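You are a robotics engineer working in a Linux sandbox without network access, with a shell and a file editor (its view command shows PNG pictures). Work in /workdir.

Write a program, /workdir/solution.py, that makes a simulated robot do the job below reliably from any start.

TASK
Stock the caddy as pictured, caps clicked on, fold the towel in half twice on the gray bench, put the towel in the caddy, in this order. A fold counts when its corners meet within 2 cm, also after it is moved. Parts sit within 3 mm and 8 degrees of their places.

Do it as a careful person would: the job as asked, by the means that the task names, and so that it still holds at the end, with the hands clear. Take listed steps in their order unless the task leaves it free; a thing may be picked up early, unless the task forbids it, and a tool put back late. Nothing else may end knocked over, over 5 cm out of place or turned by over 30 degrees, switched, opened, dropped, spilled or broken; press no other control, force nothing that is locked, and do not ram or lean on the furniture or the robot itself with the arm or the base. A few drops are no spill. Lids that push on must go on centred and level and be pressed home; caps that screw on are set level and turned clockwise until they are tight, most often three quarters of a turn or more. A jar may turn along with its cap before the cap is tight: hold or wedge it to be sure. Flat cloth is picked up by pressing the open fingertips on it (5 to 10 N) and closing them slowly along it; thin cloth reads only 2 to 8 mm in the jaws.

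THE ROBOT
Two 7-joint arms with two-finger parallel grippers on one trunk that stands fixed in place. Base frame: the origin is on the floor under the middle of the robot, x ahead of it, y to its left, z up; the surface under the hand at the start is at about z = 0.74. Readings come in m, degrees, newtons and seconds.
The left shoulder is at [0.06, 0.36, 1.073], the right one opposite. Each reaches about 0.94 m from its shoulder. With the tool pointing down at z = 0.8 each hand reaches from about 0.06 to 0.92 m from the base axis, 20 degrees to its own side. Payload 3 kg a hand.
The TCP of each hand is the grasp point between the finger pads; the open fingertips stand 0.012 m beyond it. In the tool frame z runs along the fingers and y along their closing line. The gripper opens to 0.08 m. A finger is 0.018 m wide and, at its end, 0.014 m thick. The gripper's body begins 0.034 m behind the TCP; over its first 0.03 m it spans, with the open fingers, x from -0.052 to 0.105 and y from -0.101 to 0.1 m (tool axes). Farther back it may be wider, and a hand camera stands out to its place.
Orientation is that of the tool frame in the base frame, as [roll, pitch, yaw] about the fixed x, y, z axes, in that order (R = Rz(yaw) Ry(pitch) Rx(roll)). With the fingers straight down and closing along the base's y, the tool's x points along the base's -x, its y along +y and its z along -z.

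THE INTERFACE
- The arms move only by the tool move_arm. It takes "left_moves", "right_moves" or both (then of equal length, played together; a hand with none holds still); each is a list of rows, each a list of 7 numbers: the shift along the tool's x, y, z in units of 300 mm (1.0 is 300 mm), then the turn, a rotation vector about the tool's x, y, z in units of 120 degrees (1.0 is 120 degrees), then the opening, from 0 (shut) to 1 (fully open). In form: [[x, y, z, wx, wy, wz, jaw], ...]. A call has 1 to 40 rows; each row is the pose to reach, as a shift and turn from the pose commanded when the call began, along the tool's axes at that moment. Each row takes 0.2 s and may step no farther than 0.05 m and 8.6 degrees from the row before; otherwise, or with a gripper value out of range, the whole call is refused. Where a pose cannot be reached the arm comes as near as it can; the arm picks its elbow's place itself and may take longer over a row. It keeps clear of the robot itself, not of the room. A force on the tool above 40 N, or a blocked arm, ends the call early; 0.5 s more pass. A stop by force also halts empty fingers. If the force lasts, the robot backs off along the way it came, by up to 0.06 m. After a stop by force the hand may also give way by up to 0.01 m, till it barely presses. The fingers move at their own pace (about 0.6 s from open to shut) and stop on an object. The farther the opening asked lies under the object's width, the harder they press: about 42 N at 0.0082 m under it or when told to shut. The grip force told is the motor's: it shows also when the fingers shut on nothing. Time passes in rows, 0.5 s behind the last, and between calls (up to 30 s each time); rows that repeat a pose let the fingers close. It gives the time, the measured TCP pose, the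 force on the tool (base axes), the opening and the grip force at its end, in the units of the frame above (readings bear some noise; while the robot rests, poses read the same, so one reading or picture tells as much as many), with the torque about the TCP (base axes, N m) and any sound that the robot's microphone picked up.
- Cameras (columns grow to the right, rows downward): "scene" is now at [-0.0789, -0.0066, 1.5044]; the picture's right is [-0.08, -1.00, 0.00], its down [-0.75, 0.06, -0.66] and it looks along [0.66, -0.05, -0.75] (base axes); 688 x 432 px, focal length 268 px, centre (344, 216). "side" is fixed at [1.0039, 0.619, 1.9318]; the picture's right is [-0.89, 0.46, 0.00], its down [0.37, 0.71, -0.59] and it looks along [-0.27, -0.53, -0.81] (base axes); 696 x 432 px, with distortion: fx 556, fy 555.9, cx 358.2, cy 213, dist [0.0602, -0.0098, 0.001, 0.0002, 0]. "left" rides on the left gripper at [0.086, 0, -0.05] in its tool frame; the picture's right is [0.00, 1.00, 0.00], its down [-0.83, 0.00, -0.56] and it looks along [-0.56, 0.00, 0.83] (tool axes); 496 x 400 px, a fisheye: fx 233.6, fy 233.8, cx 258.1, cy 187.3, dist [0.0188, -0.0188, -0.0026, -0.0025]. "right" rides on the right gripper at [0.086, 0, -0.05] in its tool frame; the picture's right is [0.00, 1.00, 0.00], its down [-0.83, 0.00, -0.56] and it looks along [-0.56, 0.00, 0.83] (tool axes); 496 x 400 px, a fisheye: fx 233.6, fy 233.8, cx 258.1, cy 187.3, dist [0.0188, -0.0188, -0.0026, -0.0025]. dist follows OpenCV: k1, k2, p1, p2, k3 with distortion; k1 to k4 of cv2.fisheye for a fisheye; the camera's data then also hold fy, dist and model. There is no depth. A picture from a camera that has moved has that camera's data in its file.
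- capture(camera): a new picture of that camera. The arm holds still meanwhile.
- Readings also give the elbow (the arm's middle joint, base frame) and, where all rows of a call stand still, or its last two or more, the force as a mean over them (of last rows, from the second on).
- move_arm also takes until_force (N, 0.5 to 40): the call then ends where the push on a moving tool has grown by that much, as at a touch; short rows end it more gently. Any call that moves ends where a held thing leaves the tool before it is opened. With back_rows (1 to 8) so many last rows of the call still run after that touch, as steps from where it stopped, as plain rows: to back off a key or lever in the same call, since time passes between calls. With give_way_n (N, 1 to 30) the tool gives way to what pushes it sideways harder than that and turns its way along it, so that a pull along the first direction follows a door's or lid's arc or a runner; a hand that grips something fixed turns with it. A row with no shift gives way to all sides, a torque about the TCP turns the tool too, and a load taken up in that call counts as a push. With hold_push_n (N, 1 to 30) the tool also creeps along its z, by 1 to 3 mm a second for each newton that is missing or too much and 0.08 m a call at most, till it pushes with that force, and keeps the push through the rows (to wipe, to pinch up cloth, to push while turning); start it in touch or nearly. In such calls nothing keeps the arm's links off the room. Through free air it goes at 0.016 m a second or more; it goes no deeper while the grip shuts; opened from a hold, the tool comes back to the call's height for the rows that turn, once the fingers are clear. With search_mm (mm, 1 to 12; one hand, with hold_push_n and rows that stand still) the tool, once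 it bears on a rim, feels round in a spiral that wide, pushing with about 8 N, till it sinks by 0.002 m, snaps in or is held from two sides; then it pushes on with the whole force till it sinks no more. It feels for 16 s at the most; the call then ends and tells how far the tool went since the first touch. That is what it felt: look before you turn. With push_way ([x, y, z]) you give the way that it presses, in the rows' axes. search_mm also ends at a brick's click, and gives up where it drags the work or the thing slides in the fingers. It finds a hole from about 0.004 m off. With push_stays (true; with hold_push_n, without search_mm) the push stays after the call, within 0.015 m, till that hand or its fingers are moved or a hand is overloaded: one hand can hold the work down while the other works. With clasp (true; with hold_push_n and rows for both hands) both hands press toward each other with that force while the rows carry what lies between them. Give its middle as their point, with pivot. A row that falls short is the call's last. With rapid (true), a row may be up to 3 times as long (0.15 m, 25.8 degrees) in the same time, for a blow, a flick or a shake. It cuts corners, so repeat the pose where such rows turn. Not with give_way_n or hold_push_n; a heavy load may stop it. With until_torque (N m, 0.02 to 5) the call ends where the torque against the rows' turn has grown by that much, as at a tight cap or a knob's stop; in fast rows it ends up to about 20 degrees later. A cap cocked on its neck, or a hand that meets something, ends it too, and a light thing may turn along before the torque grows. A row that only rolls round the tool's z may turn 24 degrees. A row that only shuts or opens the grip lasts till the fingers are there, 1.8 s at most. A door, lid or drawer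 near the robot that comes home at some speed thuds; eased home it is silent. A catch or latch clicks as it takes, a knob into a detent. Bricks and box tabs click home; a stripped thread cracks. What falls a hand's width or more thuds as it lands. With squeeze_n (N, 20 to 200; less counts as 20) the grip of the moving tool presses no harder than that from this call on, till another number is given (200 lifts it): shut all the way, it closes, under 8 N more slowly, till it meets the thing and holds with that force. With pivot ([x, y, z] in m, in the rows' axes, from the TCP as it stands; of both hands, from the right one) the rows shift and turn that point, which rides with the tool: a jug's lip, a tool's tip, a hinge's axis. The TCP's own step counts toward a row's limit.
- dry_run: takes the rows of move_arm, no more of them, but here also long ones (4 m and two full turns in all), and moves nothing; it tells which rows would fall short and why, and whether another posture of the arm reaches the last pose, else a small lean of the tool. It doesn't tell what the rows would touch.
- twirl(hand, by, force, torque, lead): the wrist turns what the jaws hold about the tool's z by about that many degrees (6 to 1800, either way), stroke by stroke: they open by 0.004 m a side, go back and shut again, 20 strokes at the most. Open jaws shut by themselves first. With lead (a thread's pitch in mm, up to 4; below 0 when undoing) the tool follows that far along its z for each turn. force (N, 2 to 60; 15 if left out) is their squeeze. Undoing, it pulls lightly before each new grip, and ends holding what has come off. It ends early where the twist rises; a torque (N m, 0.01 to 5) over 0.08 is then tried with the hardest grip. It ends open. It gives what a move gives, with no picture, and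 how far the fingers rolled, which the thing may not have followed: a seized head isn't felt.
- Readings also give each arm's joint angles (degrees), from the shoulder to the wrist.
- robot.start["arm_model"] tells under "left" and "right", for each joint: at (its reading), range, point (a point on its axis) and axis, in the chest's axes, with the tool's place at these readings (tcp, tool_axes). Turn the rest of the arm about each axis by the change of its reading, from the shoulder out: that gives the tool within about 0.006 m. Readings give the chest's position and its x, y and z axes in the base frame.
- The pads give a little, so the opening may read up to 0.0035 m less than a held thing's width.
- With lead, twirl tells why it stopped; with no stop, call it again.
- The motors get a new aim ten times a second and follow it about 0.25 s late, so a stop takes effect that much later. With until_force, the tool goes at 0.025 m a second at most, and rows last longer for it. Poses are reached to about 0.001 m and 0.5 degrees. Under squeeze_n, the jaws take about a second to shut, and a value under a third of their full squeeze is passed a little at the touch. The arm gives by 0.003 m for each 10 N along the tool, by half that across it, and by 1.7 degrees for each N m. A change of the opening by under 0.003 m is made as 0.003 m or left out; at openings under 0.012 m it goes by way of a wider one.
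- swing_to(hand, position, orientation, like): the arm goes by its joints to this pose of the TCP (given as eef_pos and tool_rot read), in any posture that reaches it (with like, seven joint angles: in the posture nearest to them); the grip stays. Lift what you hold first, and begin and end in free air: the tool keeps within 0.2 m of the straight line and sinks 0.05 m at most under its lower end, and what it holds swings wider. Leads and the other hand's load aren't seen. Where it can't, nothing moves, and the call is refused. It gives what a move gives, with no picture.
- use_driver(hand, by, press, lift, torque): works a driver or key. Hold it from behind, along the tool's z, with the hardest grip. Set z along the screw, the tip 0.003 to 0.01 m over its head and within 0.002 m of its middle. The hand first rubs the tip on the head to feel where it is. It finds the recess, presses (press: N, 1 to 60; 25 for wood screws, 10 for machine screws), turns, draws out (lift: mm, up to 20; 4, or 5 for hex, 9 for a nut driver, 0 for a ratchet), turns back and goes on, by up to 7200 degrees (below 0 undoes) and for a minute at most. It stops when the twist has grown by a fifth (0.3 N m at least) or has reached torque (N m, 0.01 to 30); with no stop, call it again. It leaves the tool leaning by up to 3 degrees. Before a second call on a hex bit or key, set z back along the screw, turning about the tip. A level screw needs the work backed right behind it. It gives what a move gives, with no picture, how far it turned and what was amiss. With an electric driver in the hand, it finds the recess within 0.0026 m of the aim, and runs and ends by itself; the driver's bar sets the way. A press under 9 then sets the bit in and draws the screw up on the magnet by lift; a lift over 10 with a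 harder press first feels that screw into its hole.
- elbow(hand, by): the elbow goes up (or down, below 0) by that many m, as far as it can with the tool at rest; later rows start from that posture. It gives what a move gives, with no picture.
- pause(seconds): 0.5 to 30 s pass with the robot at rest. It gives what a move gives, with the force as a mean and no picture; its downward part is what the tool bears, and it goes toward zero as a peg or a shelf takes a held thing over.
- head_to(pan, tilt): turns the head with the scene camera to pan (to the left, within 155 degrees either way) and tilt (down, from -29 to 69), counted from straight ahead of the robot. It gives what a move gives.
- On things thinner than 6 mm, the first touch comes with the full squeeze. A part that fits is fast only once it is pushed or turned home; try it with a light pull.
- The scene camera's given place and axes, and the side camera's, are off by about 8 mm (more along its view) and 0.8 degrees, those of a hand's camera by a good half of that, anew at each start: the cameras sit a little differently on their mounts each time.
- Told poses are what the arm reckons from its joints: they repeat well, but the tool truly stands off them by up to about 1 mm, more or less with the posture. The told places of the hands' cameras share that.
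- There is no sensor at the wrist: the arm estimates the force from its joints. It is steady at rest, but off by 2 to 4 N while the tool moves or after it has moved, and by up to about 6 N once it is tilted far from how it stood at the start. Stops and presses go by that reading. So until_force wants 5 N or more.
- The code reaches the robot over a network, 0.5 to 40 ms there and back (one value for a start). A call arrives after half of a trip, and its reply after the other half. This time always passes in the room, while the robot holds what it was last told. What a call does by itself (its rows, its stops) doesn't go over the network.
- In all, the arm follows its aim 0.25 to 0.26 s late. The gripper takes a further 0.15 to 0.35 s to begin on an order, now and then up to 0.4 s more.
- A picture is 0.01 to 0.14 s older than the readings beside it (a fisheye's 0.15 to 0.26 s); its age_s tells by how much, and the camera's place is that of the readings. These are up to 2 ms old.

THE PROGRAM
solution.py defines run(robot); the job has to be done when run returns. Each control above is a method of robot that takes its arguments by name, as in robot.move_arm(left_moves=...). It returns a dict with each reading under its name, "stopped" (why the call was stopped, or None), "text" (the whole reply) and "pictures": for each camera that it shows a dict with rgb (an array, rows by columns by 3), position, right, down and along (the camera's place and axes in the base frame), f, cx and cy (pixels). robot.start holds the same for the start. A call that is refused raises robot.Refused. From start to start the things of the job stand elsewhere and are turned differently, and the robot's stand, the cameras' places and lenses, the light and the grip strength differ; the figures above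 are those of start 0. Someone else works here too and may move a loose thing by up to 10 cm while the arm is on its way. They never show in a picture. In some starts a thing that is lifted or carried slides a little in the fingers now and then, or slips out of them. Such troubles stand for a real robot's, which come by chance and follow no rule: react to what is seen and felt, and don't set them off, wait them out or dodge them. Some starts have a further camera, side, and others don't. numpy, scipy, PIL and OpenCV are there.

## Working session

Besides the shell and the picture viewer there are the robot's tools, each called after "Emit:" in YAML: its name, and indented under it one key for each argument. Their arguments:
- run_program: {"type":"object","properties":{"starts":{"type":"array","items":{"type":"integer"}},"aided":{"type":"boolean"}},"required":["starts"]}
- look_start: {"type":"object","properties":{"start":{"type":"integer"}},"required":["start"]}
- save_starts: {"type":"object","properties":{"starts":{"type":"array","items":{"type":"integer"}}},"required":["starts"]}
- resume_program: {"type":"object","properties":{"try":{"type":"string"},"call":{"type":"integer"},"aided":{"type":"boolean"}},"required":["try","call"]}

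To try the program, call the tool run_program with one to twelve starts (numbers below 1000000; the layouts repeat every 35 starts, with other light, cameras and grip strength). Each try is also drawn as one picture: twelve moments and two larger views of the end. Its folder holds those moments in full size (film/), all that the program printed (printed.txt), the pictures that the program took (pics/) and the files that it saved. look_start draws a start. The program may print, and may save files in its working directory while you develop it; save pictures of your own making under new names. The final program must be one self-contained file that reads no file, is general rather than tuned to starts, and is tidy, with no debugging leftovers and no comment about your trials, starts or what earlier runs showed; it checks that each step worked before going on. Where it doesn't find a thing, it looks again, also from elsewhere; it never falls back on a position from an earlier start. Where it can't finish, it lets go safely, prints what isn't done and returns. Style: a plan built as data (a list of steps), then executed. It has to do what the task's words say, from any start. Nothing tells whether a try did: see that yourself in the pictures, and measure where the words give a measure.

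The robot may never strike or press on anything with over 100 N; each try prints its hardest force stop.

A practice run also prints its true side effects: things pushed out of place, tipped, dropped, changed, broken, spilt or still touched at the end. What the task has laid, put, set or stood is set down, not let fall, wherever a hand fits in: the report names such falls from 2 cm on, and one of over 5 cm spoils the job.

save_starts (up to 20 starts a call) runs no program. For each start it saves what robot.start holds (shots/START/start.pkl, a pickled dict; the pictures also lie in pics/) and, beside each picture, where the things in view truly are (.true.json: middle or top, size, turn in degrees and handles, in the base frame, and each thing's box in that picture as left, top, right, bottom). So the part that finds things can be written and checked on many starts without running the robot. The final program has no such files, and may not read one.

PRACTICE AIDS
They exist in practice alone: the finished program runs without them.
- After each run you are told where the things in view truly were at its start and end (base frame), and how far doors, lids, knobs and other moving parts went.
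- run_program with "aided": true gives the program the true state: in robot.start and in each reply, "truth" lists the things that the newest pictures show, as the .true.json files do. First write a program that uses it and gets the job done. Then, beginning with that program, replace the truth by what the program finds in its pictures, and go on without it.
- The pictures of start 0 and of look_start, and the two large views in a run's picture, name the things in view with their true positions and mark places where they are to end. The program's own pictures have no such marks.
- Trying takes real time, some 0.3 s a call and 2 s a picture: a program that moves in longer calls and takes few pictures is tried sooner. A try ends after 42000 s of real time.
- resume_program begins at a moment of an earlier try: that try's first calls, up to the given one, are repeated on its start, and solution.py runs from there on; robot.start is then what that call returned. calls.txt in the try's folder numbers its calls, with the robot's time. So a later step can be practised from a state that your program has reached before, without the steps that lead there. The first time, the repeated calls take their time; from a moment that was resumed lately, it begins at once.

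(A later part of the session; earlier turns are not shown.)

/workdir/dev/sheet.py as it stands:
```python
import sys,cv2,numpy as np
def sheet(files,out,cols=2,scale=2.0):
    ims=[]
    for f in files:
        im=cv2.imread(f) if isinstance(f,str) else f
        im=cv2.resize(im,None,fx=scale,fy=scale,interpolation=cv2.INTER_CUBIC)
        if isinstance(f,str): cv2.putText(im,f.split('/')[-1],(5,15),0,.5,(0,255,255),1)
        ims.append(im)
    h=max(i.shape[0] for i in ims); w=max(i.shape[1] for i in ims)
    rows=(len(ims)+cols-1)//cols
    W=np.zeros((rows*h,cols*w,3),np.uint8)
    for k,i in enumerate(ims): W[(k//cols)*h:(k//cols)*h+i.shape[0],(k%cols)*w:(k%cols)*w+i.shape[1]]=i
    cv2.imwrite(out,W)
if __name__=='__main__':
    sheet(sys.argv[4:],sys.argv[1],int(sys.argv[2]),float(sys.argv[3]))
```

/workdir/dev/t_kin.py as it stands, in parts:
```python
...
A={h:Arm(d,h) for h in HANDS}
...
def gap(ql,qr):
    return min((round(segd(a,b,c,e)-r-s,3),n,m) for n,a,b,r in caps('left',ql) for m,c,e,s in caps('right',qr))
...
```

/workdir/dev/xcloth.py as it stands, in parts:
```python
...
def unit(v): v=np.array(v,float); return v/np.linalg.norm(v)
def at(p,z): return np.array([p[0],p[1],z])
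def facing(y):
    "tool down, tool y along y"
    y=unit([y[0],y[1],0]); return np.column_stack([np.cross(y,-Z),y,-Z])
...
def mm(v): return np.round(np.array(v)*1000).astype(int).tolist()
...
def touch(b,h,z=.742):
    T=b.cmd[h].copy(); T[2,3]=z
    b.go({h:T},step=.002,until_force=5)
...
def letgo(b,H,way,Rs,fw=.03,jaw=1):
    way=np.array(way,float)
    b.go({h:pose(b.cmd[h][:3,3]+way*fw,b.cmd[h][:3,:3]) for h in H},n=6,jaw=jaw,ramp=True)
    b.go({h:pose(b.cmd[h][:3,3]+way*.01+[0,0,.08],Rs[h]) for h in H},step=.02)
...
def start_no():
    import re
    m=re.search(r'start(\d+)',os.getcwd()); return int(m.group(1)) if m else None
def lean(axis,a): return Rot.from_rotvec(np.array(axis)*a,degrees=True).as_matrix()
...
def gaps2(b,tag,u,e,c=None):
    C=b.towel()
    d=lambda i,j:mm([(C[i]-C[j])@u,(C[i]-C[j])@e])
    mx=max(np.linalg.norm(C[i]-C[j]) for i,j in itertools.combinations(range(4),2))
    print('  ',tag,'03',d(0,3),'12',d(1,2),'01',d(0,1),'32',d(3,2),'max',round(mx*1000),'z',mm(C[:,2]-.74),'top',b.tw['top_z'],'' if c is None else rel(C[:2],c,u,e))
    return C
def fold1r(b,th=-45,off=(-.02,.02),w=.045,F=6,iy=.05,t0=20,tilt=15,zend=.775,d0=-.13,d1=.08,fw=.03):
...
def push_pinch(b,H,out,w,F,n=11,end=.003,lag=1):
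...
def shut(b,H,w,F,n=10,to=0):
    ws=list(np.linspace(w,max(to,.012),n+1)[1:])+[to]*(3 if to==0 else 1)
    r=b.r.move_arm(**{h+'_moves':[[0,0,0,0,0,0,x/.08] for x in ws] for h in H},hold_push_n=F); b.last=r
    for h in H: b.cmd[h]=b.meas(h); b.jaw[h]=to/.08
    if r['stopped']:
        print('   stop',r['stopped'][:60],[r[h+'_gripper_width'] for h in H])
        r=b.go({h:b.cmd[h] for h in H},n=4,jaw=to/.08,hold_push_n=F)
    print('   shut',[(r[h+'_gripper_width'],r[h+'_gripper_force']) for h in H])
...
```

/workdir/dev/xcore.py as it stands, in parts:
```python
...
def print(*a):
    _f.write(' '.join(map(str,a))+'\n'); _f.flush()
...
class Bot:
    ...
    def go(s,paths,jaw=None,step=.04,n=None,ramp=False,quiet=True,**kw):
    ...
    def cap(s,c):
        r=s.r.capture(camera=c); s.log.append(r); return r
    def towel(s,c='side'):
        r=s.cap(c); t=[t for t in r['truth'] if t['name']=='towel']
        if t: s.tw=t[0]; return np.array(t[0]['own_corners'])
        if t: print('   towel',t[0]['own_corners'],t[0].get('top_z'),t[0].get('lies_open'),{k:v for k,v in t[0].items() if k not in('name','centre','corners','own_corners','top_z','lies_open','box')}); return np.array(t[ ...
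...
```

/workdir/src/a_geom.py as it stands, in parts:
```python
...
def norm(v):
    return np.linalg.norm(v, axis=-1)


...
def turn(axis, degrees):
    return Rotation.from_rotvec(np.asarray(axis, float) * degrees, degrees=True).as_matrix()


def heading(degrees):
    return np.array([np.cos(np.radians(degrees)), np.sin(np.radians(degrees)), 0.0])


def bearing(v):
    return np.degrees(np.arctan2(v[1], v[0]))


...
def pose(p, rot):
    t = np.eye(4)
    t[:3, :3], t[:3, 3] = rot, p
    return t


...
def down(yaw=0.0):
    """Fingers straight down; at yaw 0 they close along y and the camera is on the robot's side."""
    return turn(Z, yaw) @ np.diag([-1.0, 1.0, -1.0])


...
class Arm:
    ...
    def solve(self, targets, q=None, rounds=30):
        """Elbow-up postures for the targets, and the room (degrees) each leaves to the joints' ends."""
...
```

```bash
cd /workdir; cat src/a_geom.py; cat dev/xshow.py; cat dev/xzoom.py; tail -40 solution.py
```

```text
"""Stock the caddy, fold the towel in half twice on the bench and lay it in the caddy."""
import itertools

import cv2
import numpy as np
from scipy import ndimage, optimize
from scipy.spatial.transform import Rotation

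X, Y, Z = np.eye(3)
HANDS = ("left", "right")
SIDE = {"left": 1, "right": -1}


# ---------------------------------------------------------------- geometry

def unit(v):
    v = np.asarray(v, float)
    return v / np.linalg.norm(v, axis=-1, keepdims=True)


def norm(v):
    return np.linalg.norm(v, axis=-1)


def level(v):
    """The horizontal unit vector along v."""
    return unit([v[0], v[1], 0.0])


def at_height(p, z):
    return np.array([p[0], p[1], z])


def turn(axis, degrees):
    return Rotation.from_rotvec(np.asarray(axis, float) * degrees, degrees=True).as_matrix()


def heading(degrees):
    return np.array([np.cos(np.radians(degrees)), np.sin(np.radians(degrees)), 0.0])


def bearing(v):
    return np.degrees(np.arctan2(v[1], v[0]))


def wrap(degrees, period=360.0):
    return (degrees + period / 2) % period - period / 2


def pose(p, rot):
    t = np.eye(4)
    t[:3, :3], t[:3, 3] = rot, p
    return t


def shifted(t, by):
    return pose(t[:3, 3] + by, t[:3, :3])


def inverse(t):
    return pose(-t[:3, :3].T @ t[:3, 3], t[:3, :3].T)


def apply(t, points):
    return np.asarray(points) @ t[:3, :3].T + t[:3, 3]


def down(yaw=0.0):
    """Fingers straight down; at yaw 0 they close along y and the camera is on the robot's side."""
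    return turn(Z, yaw) @ np.diag([-1.0, 1.0, -1.0])


def angle_between(a, b):
    return np.degrees(Rotation.from_matrix(a[:3, :3].T @ b[:3, :3]).magnitude())


def blend(a, b, s):
    spin = Rotation.from_matrix(a[:3, :3].T @ b[:3, :3]).as_rotvec()
    return pose(a[:3, 3] + (b[:3, 3] - a[:3, 3]) * s, a[:3, :3] @ Rotation.from_rotvec(spin * s).as_matrix())


class Arm:
    """Kinematics of one arm, for many postures at once; angles in radians."""

    def __init__(self, start, hand):
        model = start["arm_model"][hand]
        chest = pose(start["chest position"], np.array(start["chest axes"]).T)
        self.hand = hand
        self.zero = np.radians(model["at"])
        self.low, self.high = np.radians(model["range"]).T
        self.points = apply(chest, model["point"])
        self.axes = unit(np.array(model["axis"]) @ chest[:3, :3].T)
        self.tool = chest @ pose(model["tcp"], np.array(model["tool_axes"]).T)
        self.cross = np.array([np.cross(np.eye(3), a) for a in self.axes])
        self.base = self.points[0]

    def forward(self, q):
        """Tool rotations and places, and each joint's axis and point."""
        d = q - self.zero
        rot, pos = np.tile(np.eye(3), (len(q), 1, 1)), np.zeros((len(q), 3))
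        axes, points = [], []
        for i, k in enumerate(self.cross):
            axes.append(rot @ self.axes[i])
            points.append(rot @ self.points[i] + pos)
            step = np.eye(3) + np.sin(d[:, i, None, None]) * k + (1 - np.cos(d[:, i, None, None])) * (k @ k)
            rot = rot @ step
            pos = points[-1] - rot @ self.points[i]
        return rot @ self.tool[:3, :3], rot @ self.tool[:3, 3] + pos, np.stack(axes, 1), np.stack(points, 1)

    def seed(self, targets):
        """Elbow-up postures that face the targets, with the last joint turned to suit."""
        wrist = targets[:, :3, 3] - 0.2 * targets[:, :3, 2] - self.base
        q = np.tile(np.radians([0.0, 25, 0, 110, 0, 45, 0]), (len(targets), 1))
        q[:, 0] = np.arctan2(wrist[:, 1], wrist[:, 0]) * self.axes[0, 2]
        rot, _, axes, _ = self.forward(q)
        want, have, spin = targets[:, :3, 0], rot[:, :, 0], axes[:, 6]
        roll = np.arctan2(np.sum(np.cross(have, want) * spin, 1), np.sum(have * want, 1))
        middle = (self.low[6] + self.high[6]) / 2
        q[:, 6] = wrap(roll - middle, 2 * np.pi) + middle
        return q

    def solve(self, targets, q=None, rounds=30):
        """Elbow-up postures for the targets, and the room (degrees) each leaves to the joints' ends."""
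        targets = np.asarray(targets).reshape(-1, 4, 4)
        q = self.seed(targets) if q is None else np.array(np.broadcast_to(q, (len(targets), 7)))
        for i in range(rounds + 1):
            rot, pos, axes, points = self.forward(q)
            spin = Rotation.from_matrix(targets[:, :3, :3] @ rot.transpose(0, 2, 1)).as_rotvec()
            error = np.hstack([targets[:, :3, 3] - pos, 0.3 * spin])
            if i == rounds:
                break
            jac = np.concatenate([np.cross(axes, pos[:, None] - points), 0.3 * axes], 2).transpose(0, 2, 1)
            jt = jac.transpose(0, 2, 1)
            inv = jt @ np.linalg.inv(jac @ jt + 2e-4 * np.eye(6))
            wish = np.zeros_like(q)
            if i < rounds - 6:
                wish[:, 2] = -0.5 * q[:, 2]
            step = wish + (inv @ (error - (jac @ wish[..., None])[..., 0])[..., None])[..., 0]
            q = q + step * np.minimum(1, 0.4 / (np.abs(step).max(1, keepdims=True) + 1e-9))
        room = np.minimum(q - self.low, self.high - q)
        room[:, 3] = np.minimum(room[:, 3], q[:, 3] - np.radians(30))
        return q, np.where(norm(error) < 0.001, np.degrees(room.min(1)), -1000 * norm(error))
import sys,glob,cv2,re
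sys.path.insert(0,'/workdir/dev')
from sheet import sheet
runs=sorted(glob.glob("/workdir/runs/"+sys.argv[1]+"_*")) if len(sys.argv[1])==3 else sorted(glob.glob("/workdir/runs/*"))[-int(sys.argv[1]):]
ims=[]
for R in runs:
    for l in open(R+'/log.txt'):
        l=re.sub(r'go (left|right) .*-> \[[^\]]*, ([0-9.]+)\] .*F (\[.*\]) w',r'\1 z\2 \3 w',l.rstrip())
        if len(sys.argv)>3 and l.startswith('   towel'): continue
        print(l[:150])
    for f in sorted(glob.glob(R+'/pics/*.png')):
        n=f.split('/')[-1]
        if n.startswith('000') or 'side' in n: continue
        im=cv2.imread(f)
        if 'scene' in n: im=cv2.resize(im[60:300,200:498],(496,400),interpolation=cv2.INTER_CUBIC)
        cv2.putText(im,R.split('start')[-1]+' '+n[:3],(5,15),0,.5,(0,255,255),1)
        ims.append(im)
sheet(ims,'/workdir/dev/a.png',int(sys.argv[2]),4.0/int(sys.argv[2])*.9)
import sys,glob,cv2
sys.path.insert(0,'/workdir/dev')
from sheet import sheet
runs=sorted(glob.glob("/workdir/runs/"+sys.argv[1]+"_*")) if len(sys.argv[1])==3 else sorted(glob.glob("/workdir/runs/*"))[-int(sys.argv[1]):]
ims=[]
for R in runs:
    print(open(R+'/log.txt').read())
    for f in sorted(glob.glob(R+'/pics/*.png')):
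        n=f.split('/')[-1]
        if n.startswith('000') or 'side' in n or 'scene' in n: continue
        im=cv2.convertScaleAbs(cv2.imread(f)[150:370,175:345],alpha=1.3)
        cv2.putText(im,R.split('start')[-1]+' '+n[:3],(5,15),0,.4,(0,255,255),1); ims.append(im)
sheet(ims,'/workdir/dev/a.png',int(sys.argv[2]),1600/170/int(sys.argv[2]))
    H=('left','right')
    u=unit((C[0]+C[3]-C[1]-C[2])*[1,1,0]); e=np.cross(u,Z); A=C.mean(0)
    h='right'
    b.go({'left':pose(at(A-e*.28+u*.05,.93),cam(-e))},jaw=ws/.08)
    if mode=='edge':
        R0=cam(-u); R=lean(np.cross(Z,e),tip)@R0; P=A-e*(reach-w/2)
        b.go({h:[pose(at(P-u*.05,.9),R),pose(at(P,.82),R),pose(at(P,.764),R)]},jaw=w/.08); touch(b,h)
        push_pinch(b,[h],e,w,F); b.cap(h)
        Rr=lean(np.cross(Z,e),roll)@R0
        b.go({h:pose(at(b.cmd[h][:3,3]+e*.004,.775),Rr)},step=.005)
    else:
        R0=cam(e); P=(C[2]+C[3])/2-e*i0
        b.go({h:[pose(at(P-u*.05,.9),R0),pose(at(P,.82),R0),pose(at(P,.764),R0)]},jaw=1); touch(b,h)
        shut(b,[h],.08,F1,to=.045); print('   moved',mm((b.towel()-C)@u)); b.cap(h)
        b.go({h:pose(b.cmd[h][:3,3]+u*((C[0]+C[1]-C[2]-C[3])@u/2),R0)},n=4,hold_push_n=F1)
        b.go({h:b.cmd[h]},n=8,hold_push_n=F2); shut(b,[h],.045,F2); b.cap(h)
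        Rr=lean(np.cross(Z,e),18)@R0
        b.go({h:pose(at(b.cmd[h][:3,3],.76),Rr)},step=.005)
    C1=b.towel(); print('   moved',mm((C1-C)@u),mm((C1-C)@e))
    h='left'; Rl=lean(np.cross(Z,e),-a)@cam(-e); P=A-e*(sp-((C1-C)@e).mean()*0)
    b.go({h:[pose(at(P-e*.03,.84),Rl),pose(at(P,.775),Rl)]}); touch(b,h); b.cap(h)
    shut(b,[h],ws,Fs); b.cap(h)
    S={'left':b.cmd['left'][:3,3]-e*pull,'right':b.cmd['right'][:3,3].copy()}; Rs={'left':Rl,'right':Rr}; way=-u; ax=np.cross(Z,way)
    def pair(d,z,t): return {h:pose(at(S[h]+way*d,z),lean(ax,t)@Rs[h]) for h in H}
    def run(K,step=.025): b.go({h:[k[h] for k in K] for h in H},step=step)
    run([pair(0,.935,0)],.02); C1=gaps2(b,'hang',u,e); print('   w',[b.last[h+'_gripper_width'] for h in H]); b.cap('right'); b.cap('left')
    run([pair(d0,.925,t0)],.02)
    run([pair(d0+(d1-d0)*s,.925+(zend-.925)*min(1,s*(d1-d0)/(d1-d0-.04)),t0+(tilt-t0)*s) for s in np.linspace(0,1,13)[1:]])
    gaps2(b,'held',u,e)
    b.go({h:pose(b.cmd[h][:3,3]+way*(fw if h=='left' or mode!='edge' else fw*.3),b.cmd[h][:3,:3]) for h in H},n=6,jaw=.55,ramp=True)
    b.go({h:pose(b.cmd[h][:3,3]-b.cmd[h][:3,2]*.08,b.cmd[h][:3,:3]) for h in H},step=.015)
    C=b.towel(); m=C.mean(0)-u*.083-e*.083
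    b.go({'left':pose(at(m-e*.2+u*.25,.98),cam(-e))})
    b.go({'right':pose(at(m+u*.0,.90),cam(-u))},jaw=1); b.cap('right'); C=gaps2(b,'f2',u,e,A)
    return C,u,e
def run(robot):
    b=Bot(robot); s=start_no()
    p={56:dict(),91:dict(sp=.165,roll=40,zend=.79),126:dict(mode='nest'),161:dict(mode='nest',F1=5,F2=24,sp=.165)}[s]
    print('P',s,p)
    C=fold1r(b); C,u,e=fold2h(b,C,**p)
```

View /workdir/start0/pics/000_scene.png

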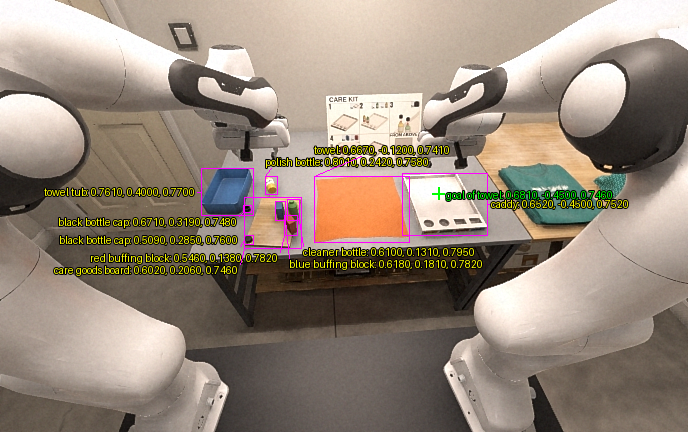

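View /workdir/start0/pics/000_side.png

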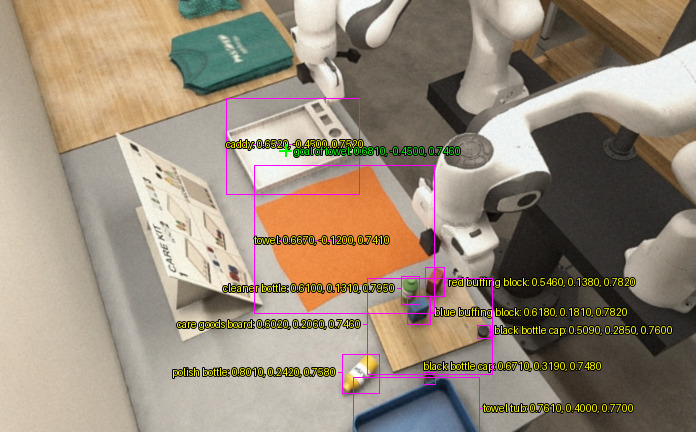

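```bash
cd /workdir; cat shots/21/pics/000_scene.true.json | head -c 5000; echo; ls runs | tail -20; cat dev/sheet.py; cat dev/listing2.py
```

```text
{"time_s": 0.0, "things": [{"name": "polish bottle", "centre": [0.456, 0.285, 0.795], "size": [0.036, 0.036, 0.087], "yaw": -171.0, "tilt": 0, "foot_top_z": [0.752, 0.839], "box": [248, 212, 263, 229]}, {"name": "cleaner bottle", "centre": [0.526, 0.227, 0.795], "size": [0.036, 0.036, 0.087], "yaw": -155.0, "tilt": 0, "foot_top_z": [0.752, 0.839], "box": [269, 195, 283, 217]}, {"name": "red buffing block", "centre": [0.635, 0.286, 0.752], "size": [0.04, 0.025, 0.06], "yaw": 112.0, "tilt": 90, "foot_top_z": [0.74, 0.765], "box": [259, 183, 274, 200]}, {"name": "blue buffing block", "centre": [0.41, 0.26, 0.782], "size": [0.04, 0.025, 0.06], "yaw": 111.0, "tilt": 0, "foot_top_z": [0.752, 0.812], "box": [253, 225, 270, 244]}, {"name": "black bottle cap", "centre": [0.555, 0.343, 0.76], "size": [0.026, 0.026, 0.016], "yaw": 122.0, "tilt": 0, "foot_top_z": [0.752, 0.768], "box": [243, 202, 251, 210]}, {"name": "black bottle cap", "centre": [0.38, 0.314, 0.76], "size": [0.026, 0.026, 0.016], "yaw": 120.0, "tilt": 0, "foot_top_z": [0.752, 0.768], "box": [240, 242, 250, 251]}, {"name": "towel", "centre": [0.517, -0.071, 0.741], "corners": [[0.343, 0.109, 0.741], [0.342, -0.233, 0.741], [0.683, -0.243, 0.741], [0.684, 0.1, 0.741]], "top_z": 0.742, "own_corners": [[0.343, 0.109, 0.741], [0.342, -0.233, 0.741], [0.683, -0.243, 0.741], [0.684, 0.1, 0.741]], "lies_open": 1.0, "box": [308, 182, 412, 259]}, {"name": "gray bench", "top": [0.697, -0.07, 0.74], "size": [1.2, 0.79], "yaw": 90.0}, {"name": "caddy", "top": [0.531, -0.4, 0.746], "size": [0.224, 0.236], "yaw": -90.0}, {"name": "care goods board", "centre": [0.472, 0.258, 0.746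], "size": [0.16, 0.24, 0.012], "yaw": -81.0, "tilt": 0, "foot_top_z": [0.74, 0.752], "box": [242, 198, 293, 260]}, {"name": "caddy", "centre": [0.502, -0.4, 0.752], "size": [0.24, 0.31, 0.024], "yaw": -90.0, "tilt": 0, "foot_top_z": [0.74, 0.764], "box": [409, 182, 502, 255]}, {"name": "towel tub", "centre": [0.767, 0.415, 0.77], "size": [0.14, 0.22, 0.06], "yaw": -107.0, "tilt": 0, "foot_top_z": [0.74, 0.8], "box": [209, 143, 267, 191]}, {"name": "care kit leaflet", "centre": [0.855, -0.105, 0.873], "size": [0.42, 0.193, 0.265], "yaw": -97.0, "tilt": 0, "foot_top_z": [0.74, 1.005], "box": [313, 89, 419, 174]}]}
020_start126
020_start56
020_start91
021_start126
021_start161
021_start56
021_start91
022_start126
022_start161
022_start56
022_start91
023_start126
023_start161
023_start196
023_start56
023_start91
024_start126
024_start161
024_start56
024_start91
import sys,cv2,numpy as np
def sheet(files,out,cols=2,scale=2.0):
    ims=[]
    for f in files:
        im=cv2.imread(f) if isinstance(f,str) else f
        im=cv2.resize(im,None,fx=scale,fy=scale,interpolation=cv2.INTER_CUBIC)
        if isinstance(f,str): cv2.putText(im,f.split('/')[-1],(5,15),0,.5,(0,255,255),1)
        ims.append(im)
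    h=max(i.shape[0] for i in ims); w=max(i.shape[1] for i in ims)
    rows=(len(ims)+cols-1)//cols
    W=np.zeros((rows*h,cols*w,3),np.uint8)
    for k,i in enumerate(ims): W[(k//cols)*h:(k//cols)*h+i.shape[0],(k%cols)*w:(k%cols)*w+i.shape[1]]=i
    cv2.imwrite(out,W)
if __name__=='__main__':
    sheet(sys.argv[4:],sys.argv[1],int(sys.argv[2]),float(sys.argv[3]))
import json,glob,sys,pickle
import numpy as np
for s in map(int,sys.argv[1:]):
    seen={}
    d=pickle.load(open(f'shots/{s}/start.pkl','rb'))
    for f in sorted(glob.glob(f'shots/{s}/pics/*.true.json')):
        for t in json.load(open(f))['things']:
            k=(t['name'],tuple(t.get('centre',t.get('top'))))
            seen[k]=t
    out=[]
    tw=[t for k,t in seen.items() if t['name']=='towel'][0]
    c=np.array(tw['centre'])
    out.append(f"{s} {'S' if 'side' in d['pictures'] else '-'} towel{c[:2]}")
    for k,t in sorted(seen.items()):
        n=t['name']
        if n in('towel','gray bench') or 'top' in t: continue
        p=np.array(t['centre'])
        nm={'black bottle cap':'cap','care goods board':'board','care kit leaflet':'leaf'}.get(n,n.split()[0] if n!='towel tub' else 'tub')
        out.append(f"{nm}({(p[0]-c[0])*1000:.0f},{(p[1]-c[1])*1000:.0f},{p[2]*1000-740:.0f};{t['yaw']:.0f},{t['tilt']})")
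    print(' '.join(out))
```

```bash
cd /workdir; cat dev/t_kin.py; echo ------; cat dev/t_scan.py; cat runs/024_start126/log.txt; cat runs/024_start161/log.txt
```

```text
import sys,pickle,time; sys.path.insert(0,'/workdir/src')
from a_geom import *
np.set_printoptions(precision=3,suppress=True,linewidth=200)
d=pickle.load(open('/workdir/shots/21/start.pkl','rb'))
A={h:Arm(d,h) for h in HANDS}
def caps(h,q):
    R,p,ax,pt=A[h].forward(q[None]); R,p,ax,pt=R[0],p[0],ax[0],pt[0]
    f=ax[4]*np.sign(ax[4]@(pt[4]-pt[3])); w=pt[4]; a6=ax[5]; z=R[:,2]
    T=lambda v:p+R@np.array(v)
    return [('upper',pt[0],pt[3],.07),('elbow',pt[3]-.06*ax[3],pt[3]+.06*ax[3],.06),('fore',w-.33*f,w-.21*f,.06),('fore2',w-.2*f+.07*a6,w+.085*a6,.045),
      ('w6',w+.06*a6,w-.01*a6,.055),('w7',p-.25*z,p-.13*z,.048),('w67',w,p-.207*z,.045),('hand',T([0,-.07,-.065]),T([0,.07,-.065]),.033),('cam',T([0,0,-.06]),T([.085,0,-.055]),.02)]
def segd(a,b,c,e):
    s=np.linspace(0,1,12)[:,None]; P=a+(b-a)*s; Q=c+(e-c)*s
    return norm(P[:,None]-Q[None]).min()
def gap(ql,qr):
    return min((round(segd(a,b,c,e)-r-s,3),n,m) for n,a,b,r in caps('left',ql) for m,c,e,s in caps('right',qr))
if __name__=='__main__':
    print('016/55',gap(np.radians([60.3,34,-10.5,125.9,-15.6,14.1,67.7]),np.radians([24.9,37.2,5,113.5,4.2,40.2,-154.7])))
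    print('016/125',gap(np.radians([5.9,56.7,39.8,93.3,-32.4,53.4,-122.5]),np.radians([26.7,26.7,4.9,139.4,-63.5,8.8,93.0])))
    print('016/90',gap(np.radians([-92.2,-40.3,148.1,125.3,34.4,16.3,31.1]),np.radians([21.8,37.3,8.4,113.7,1.0,40.0,-152.1])))
    for tx,ty in[(.467,-.07),(.467,-.27),(.567,-.07),(.567,-.27),(.667,-.07),(.667,-.17)]:
      for name,ang in[('far=right',0),('far=left',180),('side',90),('45 farR',45),('45 farL',135)]:
        o=[]
        for off in(-.13,.13):
          for z in(.755,.88):
            e=heading(-ang) # from left hand to right hand
            if ang==180: e=-X
            c=np.array([tx-.05,ty,z])+np.cross(Z,e)*off
            a=18; s=.125
            TL=pose(c-e*s/2,turn(np.cross(Z,e),-a)@down(bearing(e))); TR=pose(c+e*s/2,turn(np.cross(Z,e),a)@down(bearing(-e)))
            ql,rl=A['left'].solve(TL); qr,rr=A['right'].solve(TR)
            o.append((gap(ql[0],qr[0]),int(rl[0]),int(rr[0])))
        print(tx,ty,name,min(x[0] for x in o),min(x[1] for x in o),min(x[2] for x in o))
------
import sys,json,glob; sys.path.insert(0,'/workdir/dev')
from t_kin import *
m=[]
for n in range(35):
    t=json.load(open(glob.glob(f'/workdir/shots/{n}/pics/*side*.true.json' )[0] if glob.glob(f'/workdir/shots/{n}/pics/*side*.true.json') else glob.glob(f'/workdir/shots/{n}/pics/*scene*.true.json')[0]))['things']
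    d={o['name']:o for o in t}
    if 'care goods board' in d: m.append([*(np.array(d['care goods board']['centre'])-d['towel']['centre'])[:2],d['care goods board']['yaw'],*d['care goods board']['size']])
print(np.min(m,0),np.max(m,0))
L=[(0.467,-0.27),(0.467,-0.07),(0.567,-0.27),(0.567,-0.07),(0.667,-0.171),(0.667,-0.07)]
def cam(d): return down(bearing(-d))   # camera on side d
def ev(TL,TR):
    ql,rl=A['left'].solve(TL); qr,rr=A['right'].solve(TR)
    return min(gap(a,b)[0] for a,b in zip(ql,qr)),rl.min(),rr.min()
def f1(c,th,sp,ccw,t0=20):
    e=heading(th);u=heading(th+90)*(-1 if ccw else 1);way=e*sp;TL=[];TR=[]
    for d,z,t in[(-.13,.925,t0),(0,.81,t0),(.11,.775,15)]:
        R=turn(np.cross(Z,way),t)
        TL.append(pose(at_height(c+way*d+u*.121,z),R@cam(u)));TR.append(pose(at_height(c+way*d-u*.121,z),R@cam(-u)))
    return ev(TL,TR)
def f2(c,th,s,a=17,w=.125):
    e=heading(th);u=heading(th+90)*s;TL=[];TR=[]
    for d,z,t in[(.135,.754,0),(0,.86,10),(-.13,.775,20),(-.17,.80,20)]:
        R=turn(np.cross(Z,-u),t)
        TL.append(pose(at_height(c+u*d-e*w/2,z),R@turn(np.cross(Z,e),-a)@cam(-e)));TR.append(pose(at_height(c+u*d+e*w/2,z),R@turn(np.cross(Z,e),a)@cam(e)))
    return ev(TL,TR)
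for th,off,ccw in((-45,(-.03,.045),0),(-60,(-.02,.07),0),(-90,(-.035,.10),1),(-90,(-.035,.04),1),(-105,(-.025,.10),1)):
  for name,f,k in[('f1 spineL',f1,(-1,ccw)),('f1 spineR',f1,(1,ccw)),('f2 far->near',f2,(1,)),('f2 near->far',f2,(-1,))]:
    o=[f(np.array([tx+off[0],ty+off[1],0]),th,*k) for tx,ty in L]
    print(th,name.ljust(13),' | '.join('%4d %4d %4d'%(g*1000,l,r) for g,l,r in o))
P 126 {'mode': 'nest'}
   pinch [(0.0021, 24.3, 0.754), (0.0021, 24.0, 0.7544)] None
   f1 03 [7, 6] 12 [4, -4] 01 [343, 2] 32 [339, -7] max 346 z [1, 1, 3, 3] top 0.757 [[174, 67], [-168, 65]]
   shut [(0.0434, 0.0)]
   moved [-21, 23, 22, -21]
   shut [(0.0038, 23.7)]
   moved [-35, 54, 53, -38] [24, 29, 29, 25]
   shut [(0.0042, 4.7)]
   hang 03 [-2, 2] 12 [23, -12] 01 [28, 6] 32 [54, -8] max 56 z [31, 36, 51, 50] top 0.957 
   w [0.0038, 0.0038]
   held 03 [9, -9] 12 [30, -31] 01 [9, 18] 32 [30, -4] max 43 z [1, 1, 1, 1] top 0.803 
   f2 03 [11, -12] 12 [31, -32] 01 [8, 17] 32 [28, -3] max 44 z [1, 1, 1, 1] top 0.786 [[39, -19], [30, -36]]
P 161 {'mode': 'nest', 'F1': 5, 'F2': 24, 'sp': 0.165}
   pinch [(0.0022, 28.7, 0.7537), (0.0022, 29.2, 0.7536)] None
   f1 03 [8, 4] 12 [6, -3] 01 [343, 1] 32 [340, -6] max 349 z [1, 1, 3, 3] top 0.758 [[174, 69], [-168, 68]]
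   shut [(0.044, 0.1)]
   moved [-21, 22, 23, -20]
   shut [(0.0133, 29.0)]
   moved [-14, 48, 49, -26] [14, 26, 27, 20]
   shut [(0.0, 22.5)]
   hang 03 [29, -8] 12 [-6, -7] 01 [281, -14] 32 [246, -14] max 281 z [1, 1, 2, 2] top 0.81 
   w [0.0, 0.0115]
   held 03 [101, -10] 12 [-158, -8] 01 [290, -35] 32 [31, -33] max 292 z [1, 8, 14, 3] top 0.789 
   f2 03 [107, -18] 12 [-159, -9] 01 [292, -39] 32 [26, -30] max 295 z [1, 6, 11, 3] top 0.783 [[135, -10], [-158, 29]]
```

```bash
cd /workdir; cat > dev/t_side.py <<'E'
import sys; sys.path.insert(0,'/workdir/dev')
from t_kin import *
def cam(d): return down(bearing(-d))
for tx,ty in[(.517,-.07),(.467,-.27),(.567,-.27),(.667,-.07),(.667,-.171)]:
  for th in(-45,-60,-75,-90):
    o=[]
    for aL,aR in((0,0),(4,4),(8,8),(12,0),(20,0),(0,20)):
        e=heading(th);u=heading(th+90); c=np.array([tx-.03,ty+.03,.755]); w=.125
        TL=pose(c-e*w/2,turn(np.cross(Z,e),-aL)@cam(-e));TR=pose(c+e*w/2,turn(np.cross(Z,e),aR)@cam(e))
        ql,rl=A['left'].solve(TL); qr,rr=A['right'].solve(TR)
        g=gap(ql[0],qr[0]); o.append('%4d %-5s %-5s'%(g[0]*1000,g[1],g[2]))
    print(tx,ty,th,'|'.join(o))
E
python3 dev/t_side.py
```

```text
0.517 -0.07 -45  -26 w7    fore2| -30 w7    fore2| -19 w7    fore2|  -3 w7    fore2|  17 w7    fore2| -13 w7    fore2
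0.517 -0.07 -60    4 w7    fore2|  -2 w7    fore2|   0 w7    fore2|  28 w7    fore2|  47 w7    fore2| -11 w7    fore2
0.517 -0.07 -75   29 w7    w7   |  28 w7    fore2|  24 w7    fore2|  43 w6    fore2|  74 w7    w7   |  -8 w7    fore2
0.517 -0.07 -90   29 w7    w7   |  42 w6    fore2|  28 w6    fore2|  44 w6    fore2|  37 w6    fore2|  -5 w7    fore2
0.467 -0.27 -45  -69 w7    fore2| -60 w7    fore2| -26 w7    fore2| -39 w7    fore2| -14 w7    fore2|  -4 w7    w6   
0.467 -0.27 -60  -39 w7    fore2| -53 w7    fore2| -30 w7    fore2| -16 w7    fore2|   6 w7    fore2|  -6 w7    w6   
0.467 -0.27 -75   -9 w7    fore2| -34 w7    fore2| -29 w7    fore2|  14 w7    fore2|  34 w7    fore2|  -7 w7    w6   
0.467 -0.27 -90   21 w7    fore2|  -5 w7    fore2| -25 w7    fore2|  46 w6    fore2|  45 w6    fore2|  -6 w7    w6   
0.567 -0.27 -45  -73 w7    fore2| -60 w7    fore2| -31 w7    fore2| -42 w7    fore2| -16 w7    fore2| -15 w7    fore2
0.567 -0.27 -60  -43 w7    fore2| -46 w7    fore2| -27 w7    fore2| -19 w7    fore2|   3 w7    fore2| -14 w7    fore2
0.567 -0.27 -75  -13 w7    fore2| -22 w7    fore2| -16 w7    fore2|  10 w7    fore2|  30 w7    fore2| -12 w7    fore2
0.567 -0.27 -90   15 w6    fore2|   6 w7    fore2|   1 w7    fore2|  37 w6    fore2|  43 w6    fore2| -12 w7    fore2
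0.667 -0.07 -45  -40 w7    fore2| -35 w7    fore2| -18 w7    fore2| -16 w7    fore2|   6 w7    fore2| -12 w7    fore2
0.667 -0.07 -60   -9 w7    fore2|  -7 w7    fore2|   4 w7    fore2|  14 w7    fore2|  34 w7    fore2|  -3 w7    fore2
0.667 -0.07 -75   15 w6    fore2|  23 w7    fore2|  30 w7    fore2|  30 w6    fore2|  29 w6    fore2|   9 w7    fore2
0.667 -0.07 -90   24 w6    fore2|  29 w6    fore2|  34 w6    fore2|  36 w6    fore2|  41 w6    fore2|  24 w7    fore2
0.667 -0.171 -45  -57 w7    fore2| -50 w7    fore2| -27 w7    fore2| -31 w7    fore2|  -7 w7    fore2| -19 w7    fore2
0.667 -0.171 -60  -27 w7    fore2| -26 w7    fore2| -12 w7    fore2|  -4 w7    fore2|  17 w7    fore2| -10 w7    fore2
0.667 -0.171 -75    4 w67   fore2|   3 w7    fore2|  10 w7    fore2|  27 w7    fore2|  39 w6    fore2|  -3 w7    fore2
0.667 -0.171 -90   16 w6    fore2|  22 w6    fore2|  31 w6    fore2|  35 w6    fore2|  42 w6    fore2|   7 w7    fore2
```

```bash
cd /workdir; cat >> dev/xcloth.py <<'E'
def fold2v(b,C,w=.05,F=12,a=2,i0=.02,i1=.022,W=.163,t0=10,tilt=15,zend=.778,d0=-.13,d1=.07,fw=.03,bias=0,zh=.935,pics=True):
    H=('left','right')
    u=unit((C[0]+C[3]-C[1]-C[2])*[1,1,0]); e=np.cross(u,Z)
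    A=C.mean(0)+u*bias
    off={'right':-e*i0,'left':-e*(W-i1)}
    R={'right':lean(np.cross(Z,e),a)@cam(e),'left':lean(np.cross(Z,e),-a)@cam(-e)}
    ax=np.cross(Z,-u)
    P={h:A+off[h] for h in H}
    b.go({'left':pose(at(P['left']-e*.10+u*.05,.93),cam(-e)),'right':pose(at(P['right']+e*.10-u*.05,.93),cam(e))},jaw=w/.08)
    b.go({h:[pose(at(P[h]+(off[h]+e*W/2)*.3,.84),R[h]),pose(at(P[h],.766),R[h])] for h in H})
    for h in H: touch(b,h)
    print('   at',[mm(b.last[h+'_eef_pos']-P[h]) for h in H])
    b.go({h:b.cmd[h] for h in H},n=5,hold_push_n=F)
    shut(b,H,w,F)
    print('   moved',mm((b.towel()-C)@u))
    b.go({h:pose(at(P[h],zh),R[h]) for h in H},step=.02)
    C1=gaps2(b,'hang',u,e); print('   w',[b.last[h+'_gripper_width'] for h in H])
    if pics: b.cap('right')
    way=-u
    b.go({h:pose(at(P[h]+way*d0,zh-.01),lean(ax,t0)@R[h]) for h in H},step=.02)
    path={h:[] for h in H}
    for s in np.linspace(0,1,13)[1:]:
        q=min(1,s*(d1-d0)/(d1-d0-.04))
        for h in H: path[h].append(pose(at(P[h]+way*(d0+(d1-d0)*s),zh-.01+(zend-zh+.01)*q),lean(ax,t0+(tilt-t0)*q)@R[h]))
    b.go(path,step=.025)
    letgo(b,H,way,R,fw); C=b.towel()
    m=C.mean(0)-u*.083-e*.083
    b.go({'left':pose(at(m-e*.25+u*.0,.98),cam(-e))})
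    b.go({'right':pose(at(m+e*.0,.92),cam(e))},jaw=1); b.cap('right'); C=gaps2(b,'f2',u,e,A)
    return C,u,e
def transfer2(b,C,u,e,along=.08,reach=.041,w=.056,F=10,tip=8,zc=.80,zend=.775,tilt=10,fw=.025):
    h='right'
    bay=np.array([t for t in b.r.start['truth'] if t['name']=='caddy' and 'centre' in t][0]['centre'])+[.029,0,0]
    E=C.mean(0)+u*along; E=E+e*(max(C@e)-E@e)*.5
    R=lean(np.cross(Z,e),tip)@facing(-e); P=E-e*(reach-w/2)
    b.go({h:[pose(at(P,.86),R),pose(at(P,.775),R)]},jaw=w/.08); touch(b,h); print('   touch',b.last[h+'_eef_pos'][2])
    push_pinch(b,[h],e,w,F); gaps2(b,'grip',u,e); b.cap(h)
    p0=b.cmd[h][:3,3].copy(); p3=bay+[0,-.045,0]; Y=np.array([0,1.,0])
    p1=at([bay[0],p0[1]-abs(bay[0]-p0[0])-.01,0],0); K=[]
    for t in np.linspace(0,1,21)[1:]:
        p=(1-t)**2*p0+2*t*(1-t)*p1+t*t*p3
        z=np.interp(t,[0,.15,.85,1],[p0[2],zc,zc,zend]); K.append(pose(at(p,z),lean(np.cross(Z,-Y),tilt)@facing(Y)))
    b.go({h:K},step=.015); gaps2(b,'in',np.array([1.,0,0]),-Y); b.cap(h)
    b.go({h:pose(b.cmd[h][:3,3]-Y*fw,b.cmd[h][:3,:3])},n=6,jaw=.5,ramp=True)
    b.go({h:[pose(b.cmd[h][:3,3]+Z*.06,facing(Y)),pose(at(bay,.92),facing(Y))]},step=.015); b.go({h:b.cmd[h]},jaw=1); b.cap(h); gaps2(b,'END',np.array([1.,0,0]),-Y,bay)
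E
cat dev/xcore.py dev/xcloth.py > solution.py; cat >> solution.py <<'E'
def run(robot):
    b=Bot(robot); s=start_no()
    p={56:dict(w=.05,F=12),91:dict(w=.05,F=20),126:dict(w=.08,F=12),161:dict(w=.044,F=8)}[s]
    print('P',s,p)
    C=fold1r(b,th=-90,off=(-.02,.02)); C,u,e=fold2v(b,C,**p)
    if max(np.linalg.norm(C-C.mean(0),axis=1))<.04: transfer2(b,C,u,e,along=-.08)
E
```

```text
(no output)
```

Emit:
run_program:
  starts: [56,91,126,161]
  aided: true

```text
start 56: the program ran to its end; ended at 65 s after 30 calls; force stops 0; side effects: none; picture: runs/025_start56/film.png
truly, at the start (base frame, m): polish bottle middle [0.456, 0.285, 0.795], turned -171.0 degrees; cleaner bottle middle [0.526, 0.227, 0.795], turned -155.0 degrees; red buffing block middle [0.635, 0.286, 0.752], turned 112.0 degrees; blue buffing block middle [0.41, 0.26, 0.782], turned 111.0 degrees; black bottle cap middle [0.555, 0.343, 0.76], turned 122.0 degrees; black bottle cap middle [0.38, 0.314, 0.76], turned 120.0 degrees; towel middle [0.517, -0.071, 0.741], its own corners [[0.343, 0.109, 0.741], [0.342, -0.233, 0.741], [0.683, -0.243, 0.741], [0.684, 0.1, 0.741]], 100% lying open; gray bench top [0.697, -0.07, 0.74], turned 90.0 degrees; caddy top [0.531, -0.4, 0.746], turned -90.0 degrees; care goods board middle [0.472, 0.258, 0.746], turned -81.0 degrees; caddy middle [0.502, -0.4, 0.752], turned -90.0 degrees; towel tub middle [0.767, 0.415, 0.77], turned -107.0 degrees; care kit leaflet middle [0.855, -0.105, 0.873], turned -97.0 degrees
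truly, at the end (base frame, m): polish bottle middle [0.456, 0.285, 0.795], turned -171.0 degrees; cleaner bottle middle [0.526, 0.227, 0.795], turned -155.0 degrees; red buffing block middle [0.635, 0.286, 0.752], turned 112.0 degrees; blue buffing block middle [0.41, 0.26, 0.782], turned 111.0 degrees; black bottle cap middle [0.555, 0.343, 0.76], turned 122.0 degrees; black bottle cap middle [0.38, 0.314, 0.76], turned 120.0 degrees; towel middle [0.487, -0.007, 0.75], its own corners [[0.625, -0.019, 0.741], [0.505, 0.008, 0.741], [0.555, -0.088, 0.741], [0.575, -0.097, 0.741]], 32% lying open; gray bench top [0.697, -0.07, 0.74], turned 90.0 degrees; caddy top [0.531, -0.4, 0.746], turned -90.0 degrees; care goods board middle [0.472, 0.258, 0.746], turned -81.0 degrees; towel tub middle [0.767, 0.415, 0.77], turned -107.0 degrees; care kit leaflet middle [0.855, -0.105, 0.873], turned -97.0 degrees

start 91: the program ran to its end; ended at 62 s after 30 calls; force stops 0; side effects: none; picture: runs/025_start91/film.png
truly, at the start (base frame, m): polish bottle middle [0.456, 0.285, 0.795], turned -171.0 degrees; cleaner bottle middle [0.526, 0.227, 0.795], turned -155.0 degrees; red buffing block middle [0.635, 0.286, 0.752], turned 112.0 degrees; blue buffing block middle [0.41, 0.26, 0.782], turned 111.0 degrees; black bottle cap middle [0.555, 0.343, 0.76], turned 122.0 degrees; black bottle cap middle [0.38, 0.314, 0.76], turned 120.0 degrees; towel middle [0.517, -0.071, 0.741], its own corners [[0.343, 0.109, 0.741], [0.342, -0.233, 0.741], [0.683, -0.243, 0.741], [0.684, 0.1, 0.741]], 100% lying open; gray bench top [0.697, -0.07, 0.74], turned 90.0 degrees; caddy top [0.531, -0.4, 0.746], turned -90.0 degrees; care goods board middle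 [0.472, 0.258, 0.746], turned -81.0 degrees; caddy middle [0.502, -0.4, 0.752], turned -90.0 degrees; towel tub middle [0.767, 0.415, 0.77], turned -107.0 degrees; care kit leaflet middle [0.855, -0.105, 0.873], turned -97.0 degrees
truly, at the end (base frame, m): polish bottle middle [0.456, 0.285, 0.795], turned -171.0 degrees; cleaner bottle middle [0.526, 0.227, 0.795], turned -155.0 degrees; red buffing block middle [0.635, 0.286, 0.752], turned 112.0 degrees; blue buffing block middle [0.41, 0.26, 0.782], turned 111.0 degrees; black bottle cap middle [0.555, 0.343, 0.76], turned 122.0 degrees; black bottle cap middle [0.38, 0.314, 0.76], turned 120.0 degrees; towel middle [0.496, 0.015, 0.749], its own corners [[0.63, 0.083, 0.741], [0.502, 0.072, 0.741], [0.563, -0.104, 0.741], [0.571, -0.083, 0.742]], 36% lying open; gray bench top [0.697, -0.07, 0.74], turned 90.0 degrees; caddy top [0.531, -0.4, 0.746], turned -90.0 degrees; care goods board middle [0.472, 0.258, 0.746], turned -81.0 degrees; towel tub middle [0.767, 0.415, 0.77], turned -107.0 degrees; care kit leaflet middle [0.855, -0.105, 0.873], turned -97.0 degrees

start 126: the program ran to its end; ended at 80 s after 43 calls; force stops 0; side effects: none; picture: runs/025_start126/film.png
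truly, at the start (base frame, m): polish bottle middle [0.456, 0.285, 0.795], turned -171.0 degrees; cleaner bottle middle [0.526, 0.227, 0.795], turned -155.0 degrees; red buffing block middle [0.635, 0.286, 0.752], turned 112.0 degrees; blue buffing block middle [0.41, 0.26, 0.782], turned 111.0 degrees; black bottle cap middle [0.555, 0.343, 0.76], turned 122.0 degrees; black bottle cap middle [0.38, 0.314, 0.76], turned 120.0 degrees; towel middle [0.517, -0.071, 0.741], its own corners [[0.343, 0.109, 0.741], [0.342, -0.233, 0.741], [0.683, -0.243, 0.741], [0.684, 0.1, 0.741]], 100% lying open; gray bench top [0.697, -0.07, 0.74], turned 90.0 degrees; caddy top [0.531, -0.4, 0.746], turned -90.0 degrees; care goods board middle [0.472, 0.258, 0.746], turned -81.0 degrees; caddy middle [0.502, -0.4, 0.752], turned -90.0 degrees; towel tub middle [0.767, 0.415, 0.77], turned -107.0 degrees; care kit leaflet middle [0.855, -0.105, 0.873], turned -97.0 degrees
truly, at the end (base frame, m): polish bottle middle [0.456, 0.285, 0.795], turned -171.0 degrees; cleaner bottle middle [0.526, 0.227, 0.795], turned -155.0 degrees; red buffing block middle [0.635, 0.286, 0.752], turned 112.0 degrees; blue buffing block middle [0.41, 0.26, 0.782], turned 111.0 degrees; black bottle cap middle [0.555, 0.343, 0.76], turned 122.0 degrees; black bottle cap middle [0.38, 0.314, 0.76], turned 120.0 degrees; towel middle [0.53, -0.382, 0.757], its own corners [[0.637, -0.444, 0.757], [0.511, -0.409, 0.747], [0.536, -0.316, 0.755], [0.612, -0.449, 0.747]], 25% lying open; gray bench top [0.697, -0.07, 0.74], turned 90.0 degrees; caddy top [0.531, -0.4, 0.746], turned -90.0 degrees; caddy middle [0.502, -0.4, 0.752], turned -90.0 degrees; care goods board middle [0.472, 0.258, 0.746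], turned -81.0 degrees; towel tub middle [0.767, 0.415, 0.77], turned -107.0 degrees; care kit leaflet middle [0.855, -0.105, 0.873], turned -97.0 degrees

start 161: the program ran to its end; ended at 60 s after 30 calls; force stops 0; side effects: none; picture: runs/025_start161/film.png
truly, at the start (base frame, m): polish bottle middle [0.456, 0.285, 0.795], turned -171.0 degrees; cleaner bottle middle [0.526, 0.227, 0.795], turned -155.0 degrees; red buffing block middle [0.635, 0.286, 0.752], turned 112.0 degrees; blue buffing block middle [0.41, 0.26, 0.782], turned 111.0 degrees; black bottle cap middle [0.555, 0.343, 0.76], turned 122.0 degrees; black bottle cap middle [0.38, 0.314, 0.76], turned 120.0 degrees; towel middle [0.517, -0.071, 0.741], its own corners [[0.343, 0.109, 0.741], [0.342, -0.233, 0.741], [0.683, -0.243, 0.741], [0.684, 0.1, 0.741]], 100% lying open; gray bench top [0.697, -0.07, 0.74], turned 90.0 degrees; caddy top [0.531, -0.4, 0.746], turned -90.0 degrees; care goods board middle [0.472, 0.258, 0.746], turned -81.0 degrees; caddy middle [0.502, -0.4, 0.752], turned -90.0 degrees; towel tub middle [0.767, 0.415, 0.77], turned -107.0 degrees; care kit leaflet middle [0.855, -0.105, 0.873], turned -97.0 degrees
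truly, at the end (base frame, m): polish bottle middle [0.456, 0.285, 0.795], turned -171.0 degrees; cleaner bottle middle [0.526, 0.227, 0.795], turned -155.0 degrees; red buffing block middle [0.635, 0.286, 0.752], turned 112.0 degrees; blue buffing block middle [0.41, 0.26, 0.782], turned 111.0 degrees; black bottle cap middle [0.555, 0.343, 0.76], turned 122.0 degrees; black bottle cap middle [0.38, 0.314, 0.76], turned 120.0 degrees; towel middle [0.498, 0.0, 0.753], its own corners [[0.548, 0.005, 0.741], [0.502, 0.007, 0.741], [0.571, -0.11, 0.741], [0.577, -0.091, 0.742]], 29% lying open; gray bench top [0.697, -0.07, 0.74], turned 90.0 degrees; caddy top [0.531, -0.4, 0.746], turned -90.0 degrees; care goods board middle [0.472, 0.258, 0.746], turned -81.0 degrees; towel tub middle [0.767, 0.415, 0.77], turned -107.0 degrees; care kit leaflet middle [0.855, -0.105, 0.873], turned -97.0 degrees
```

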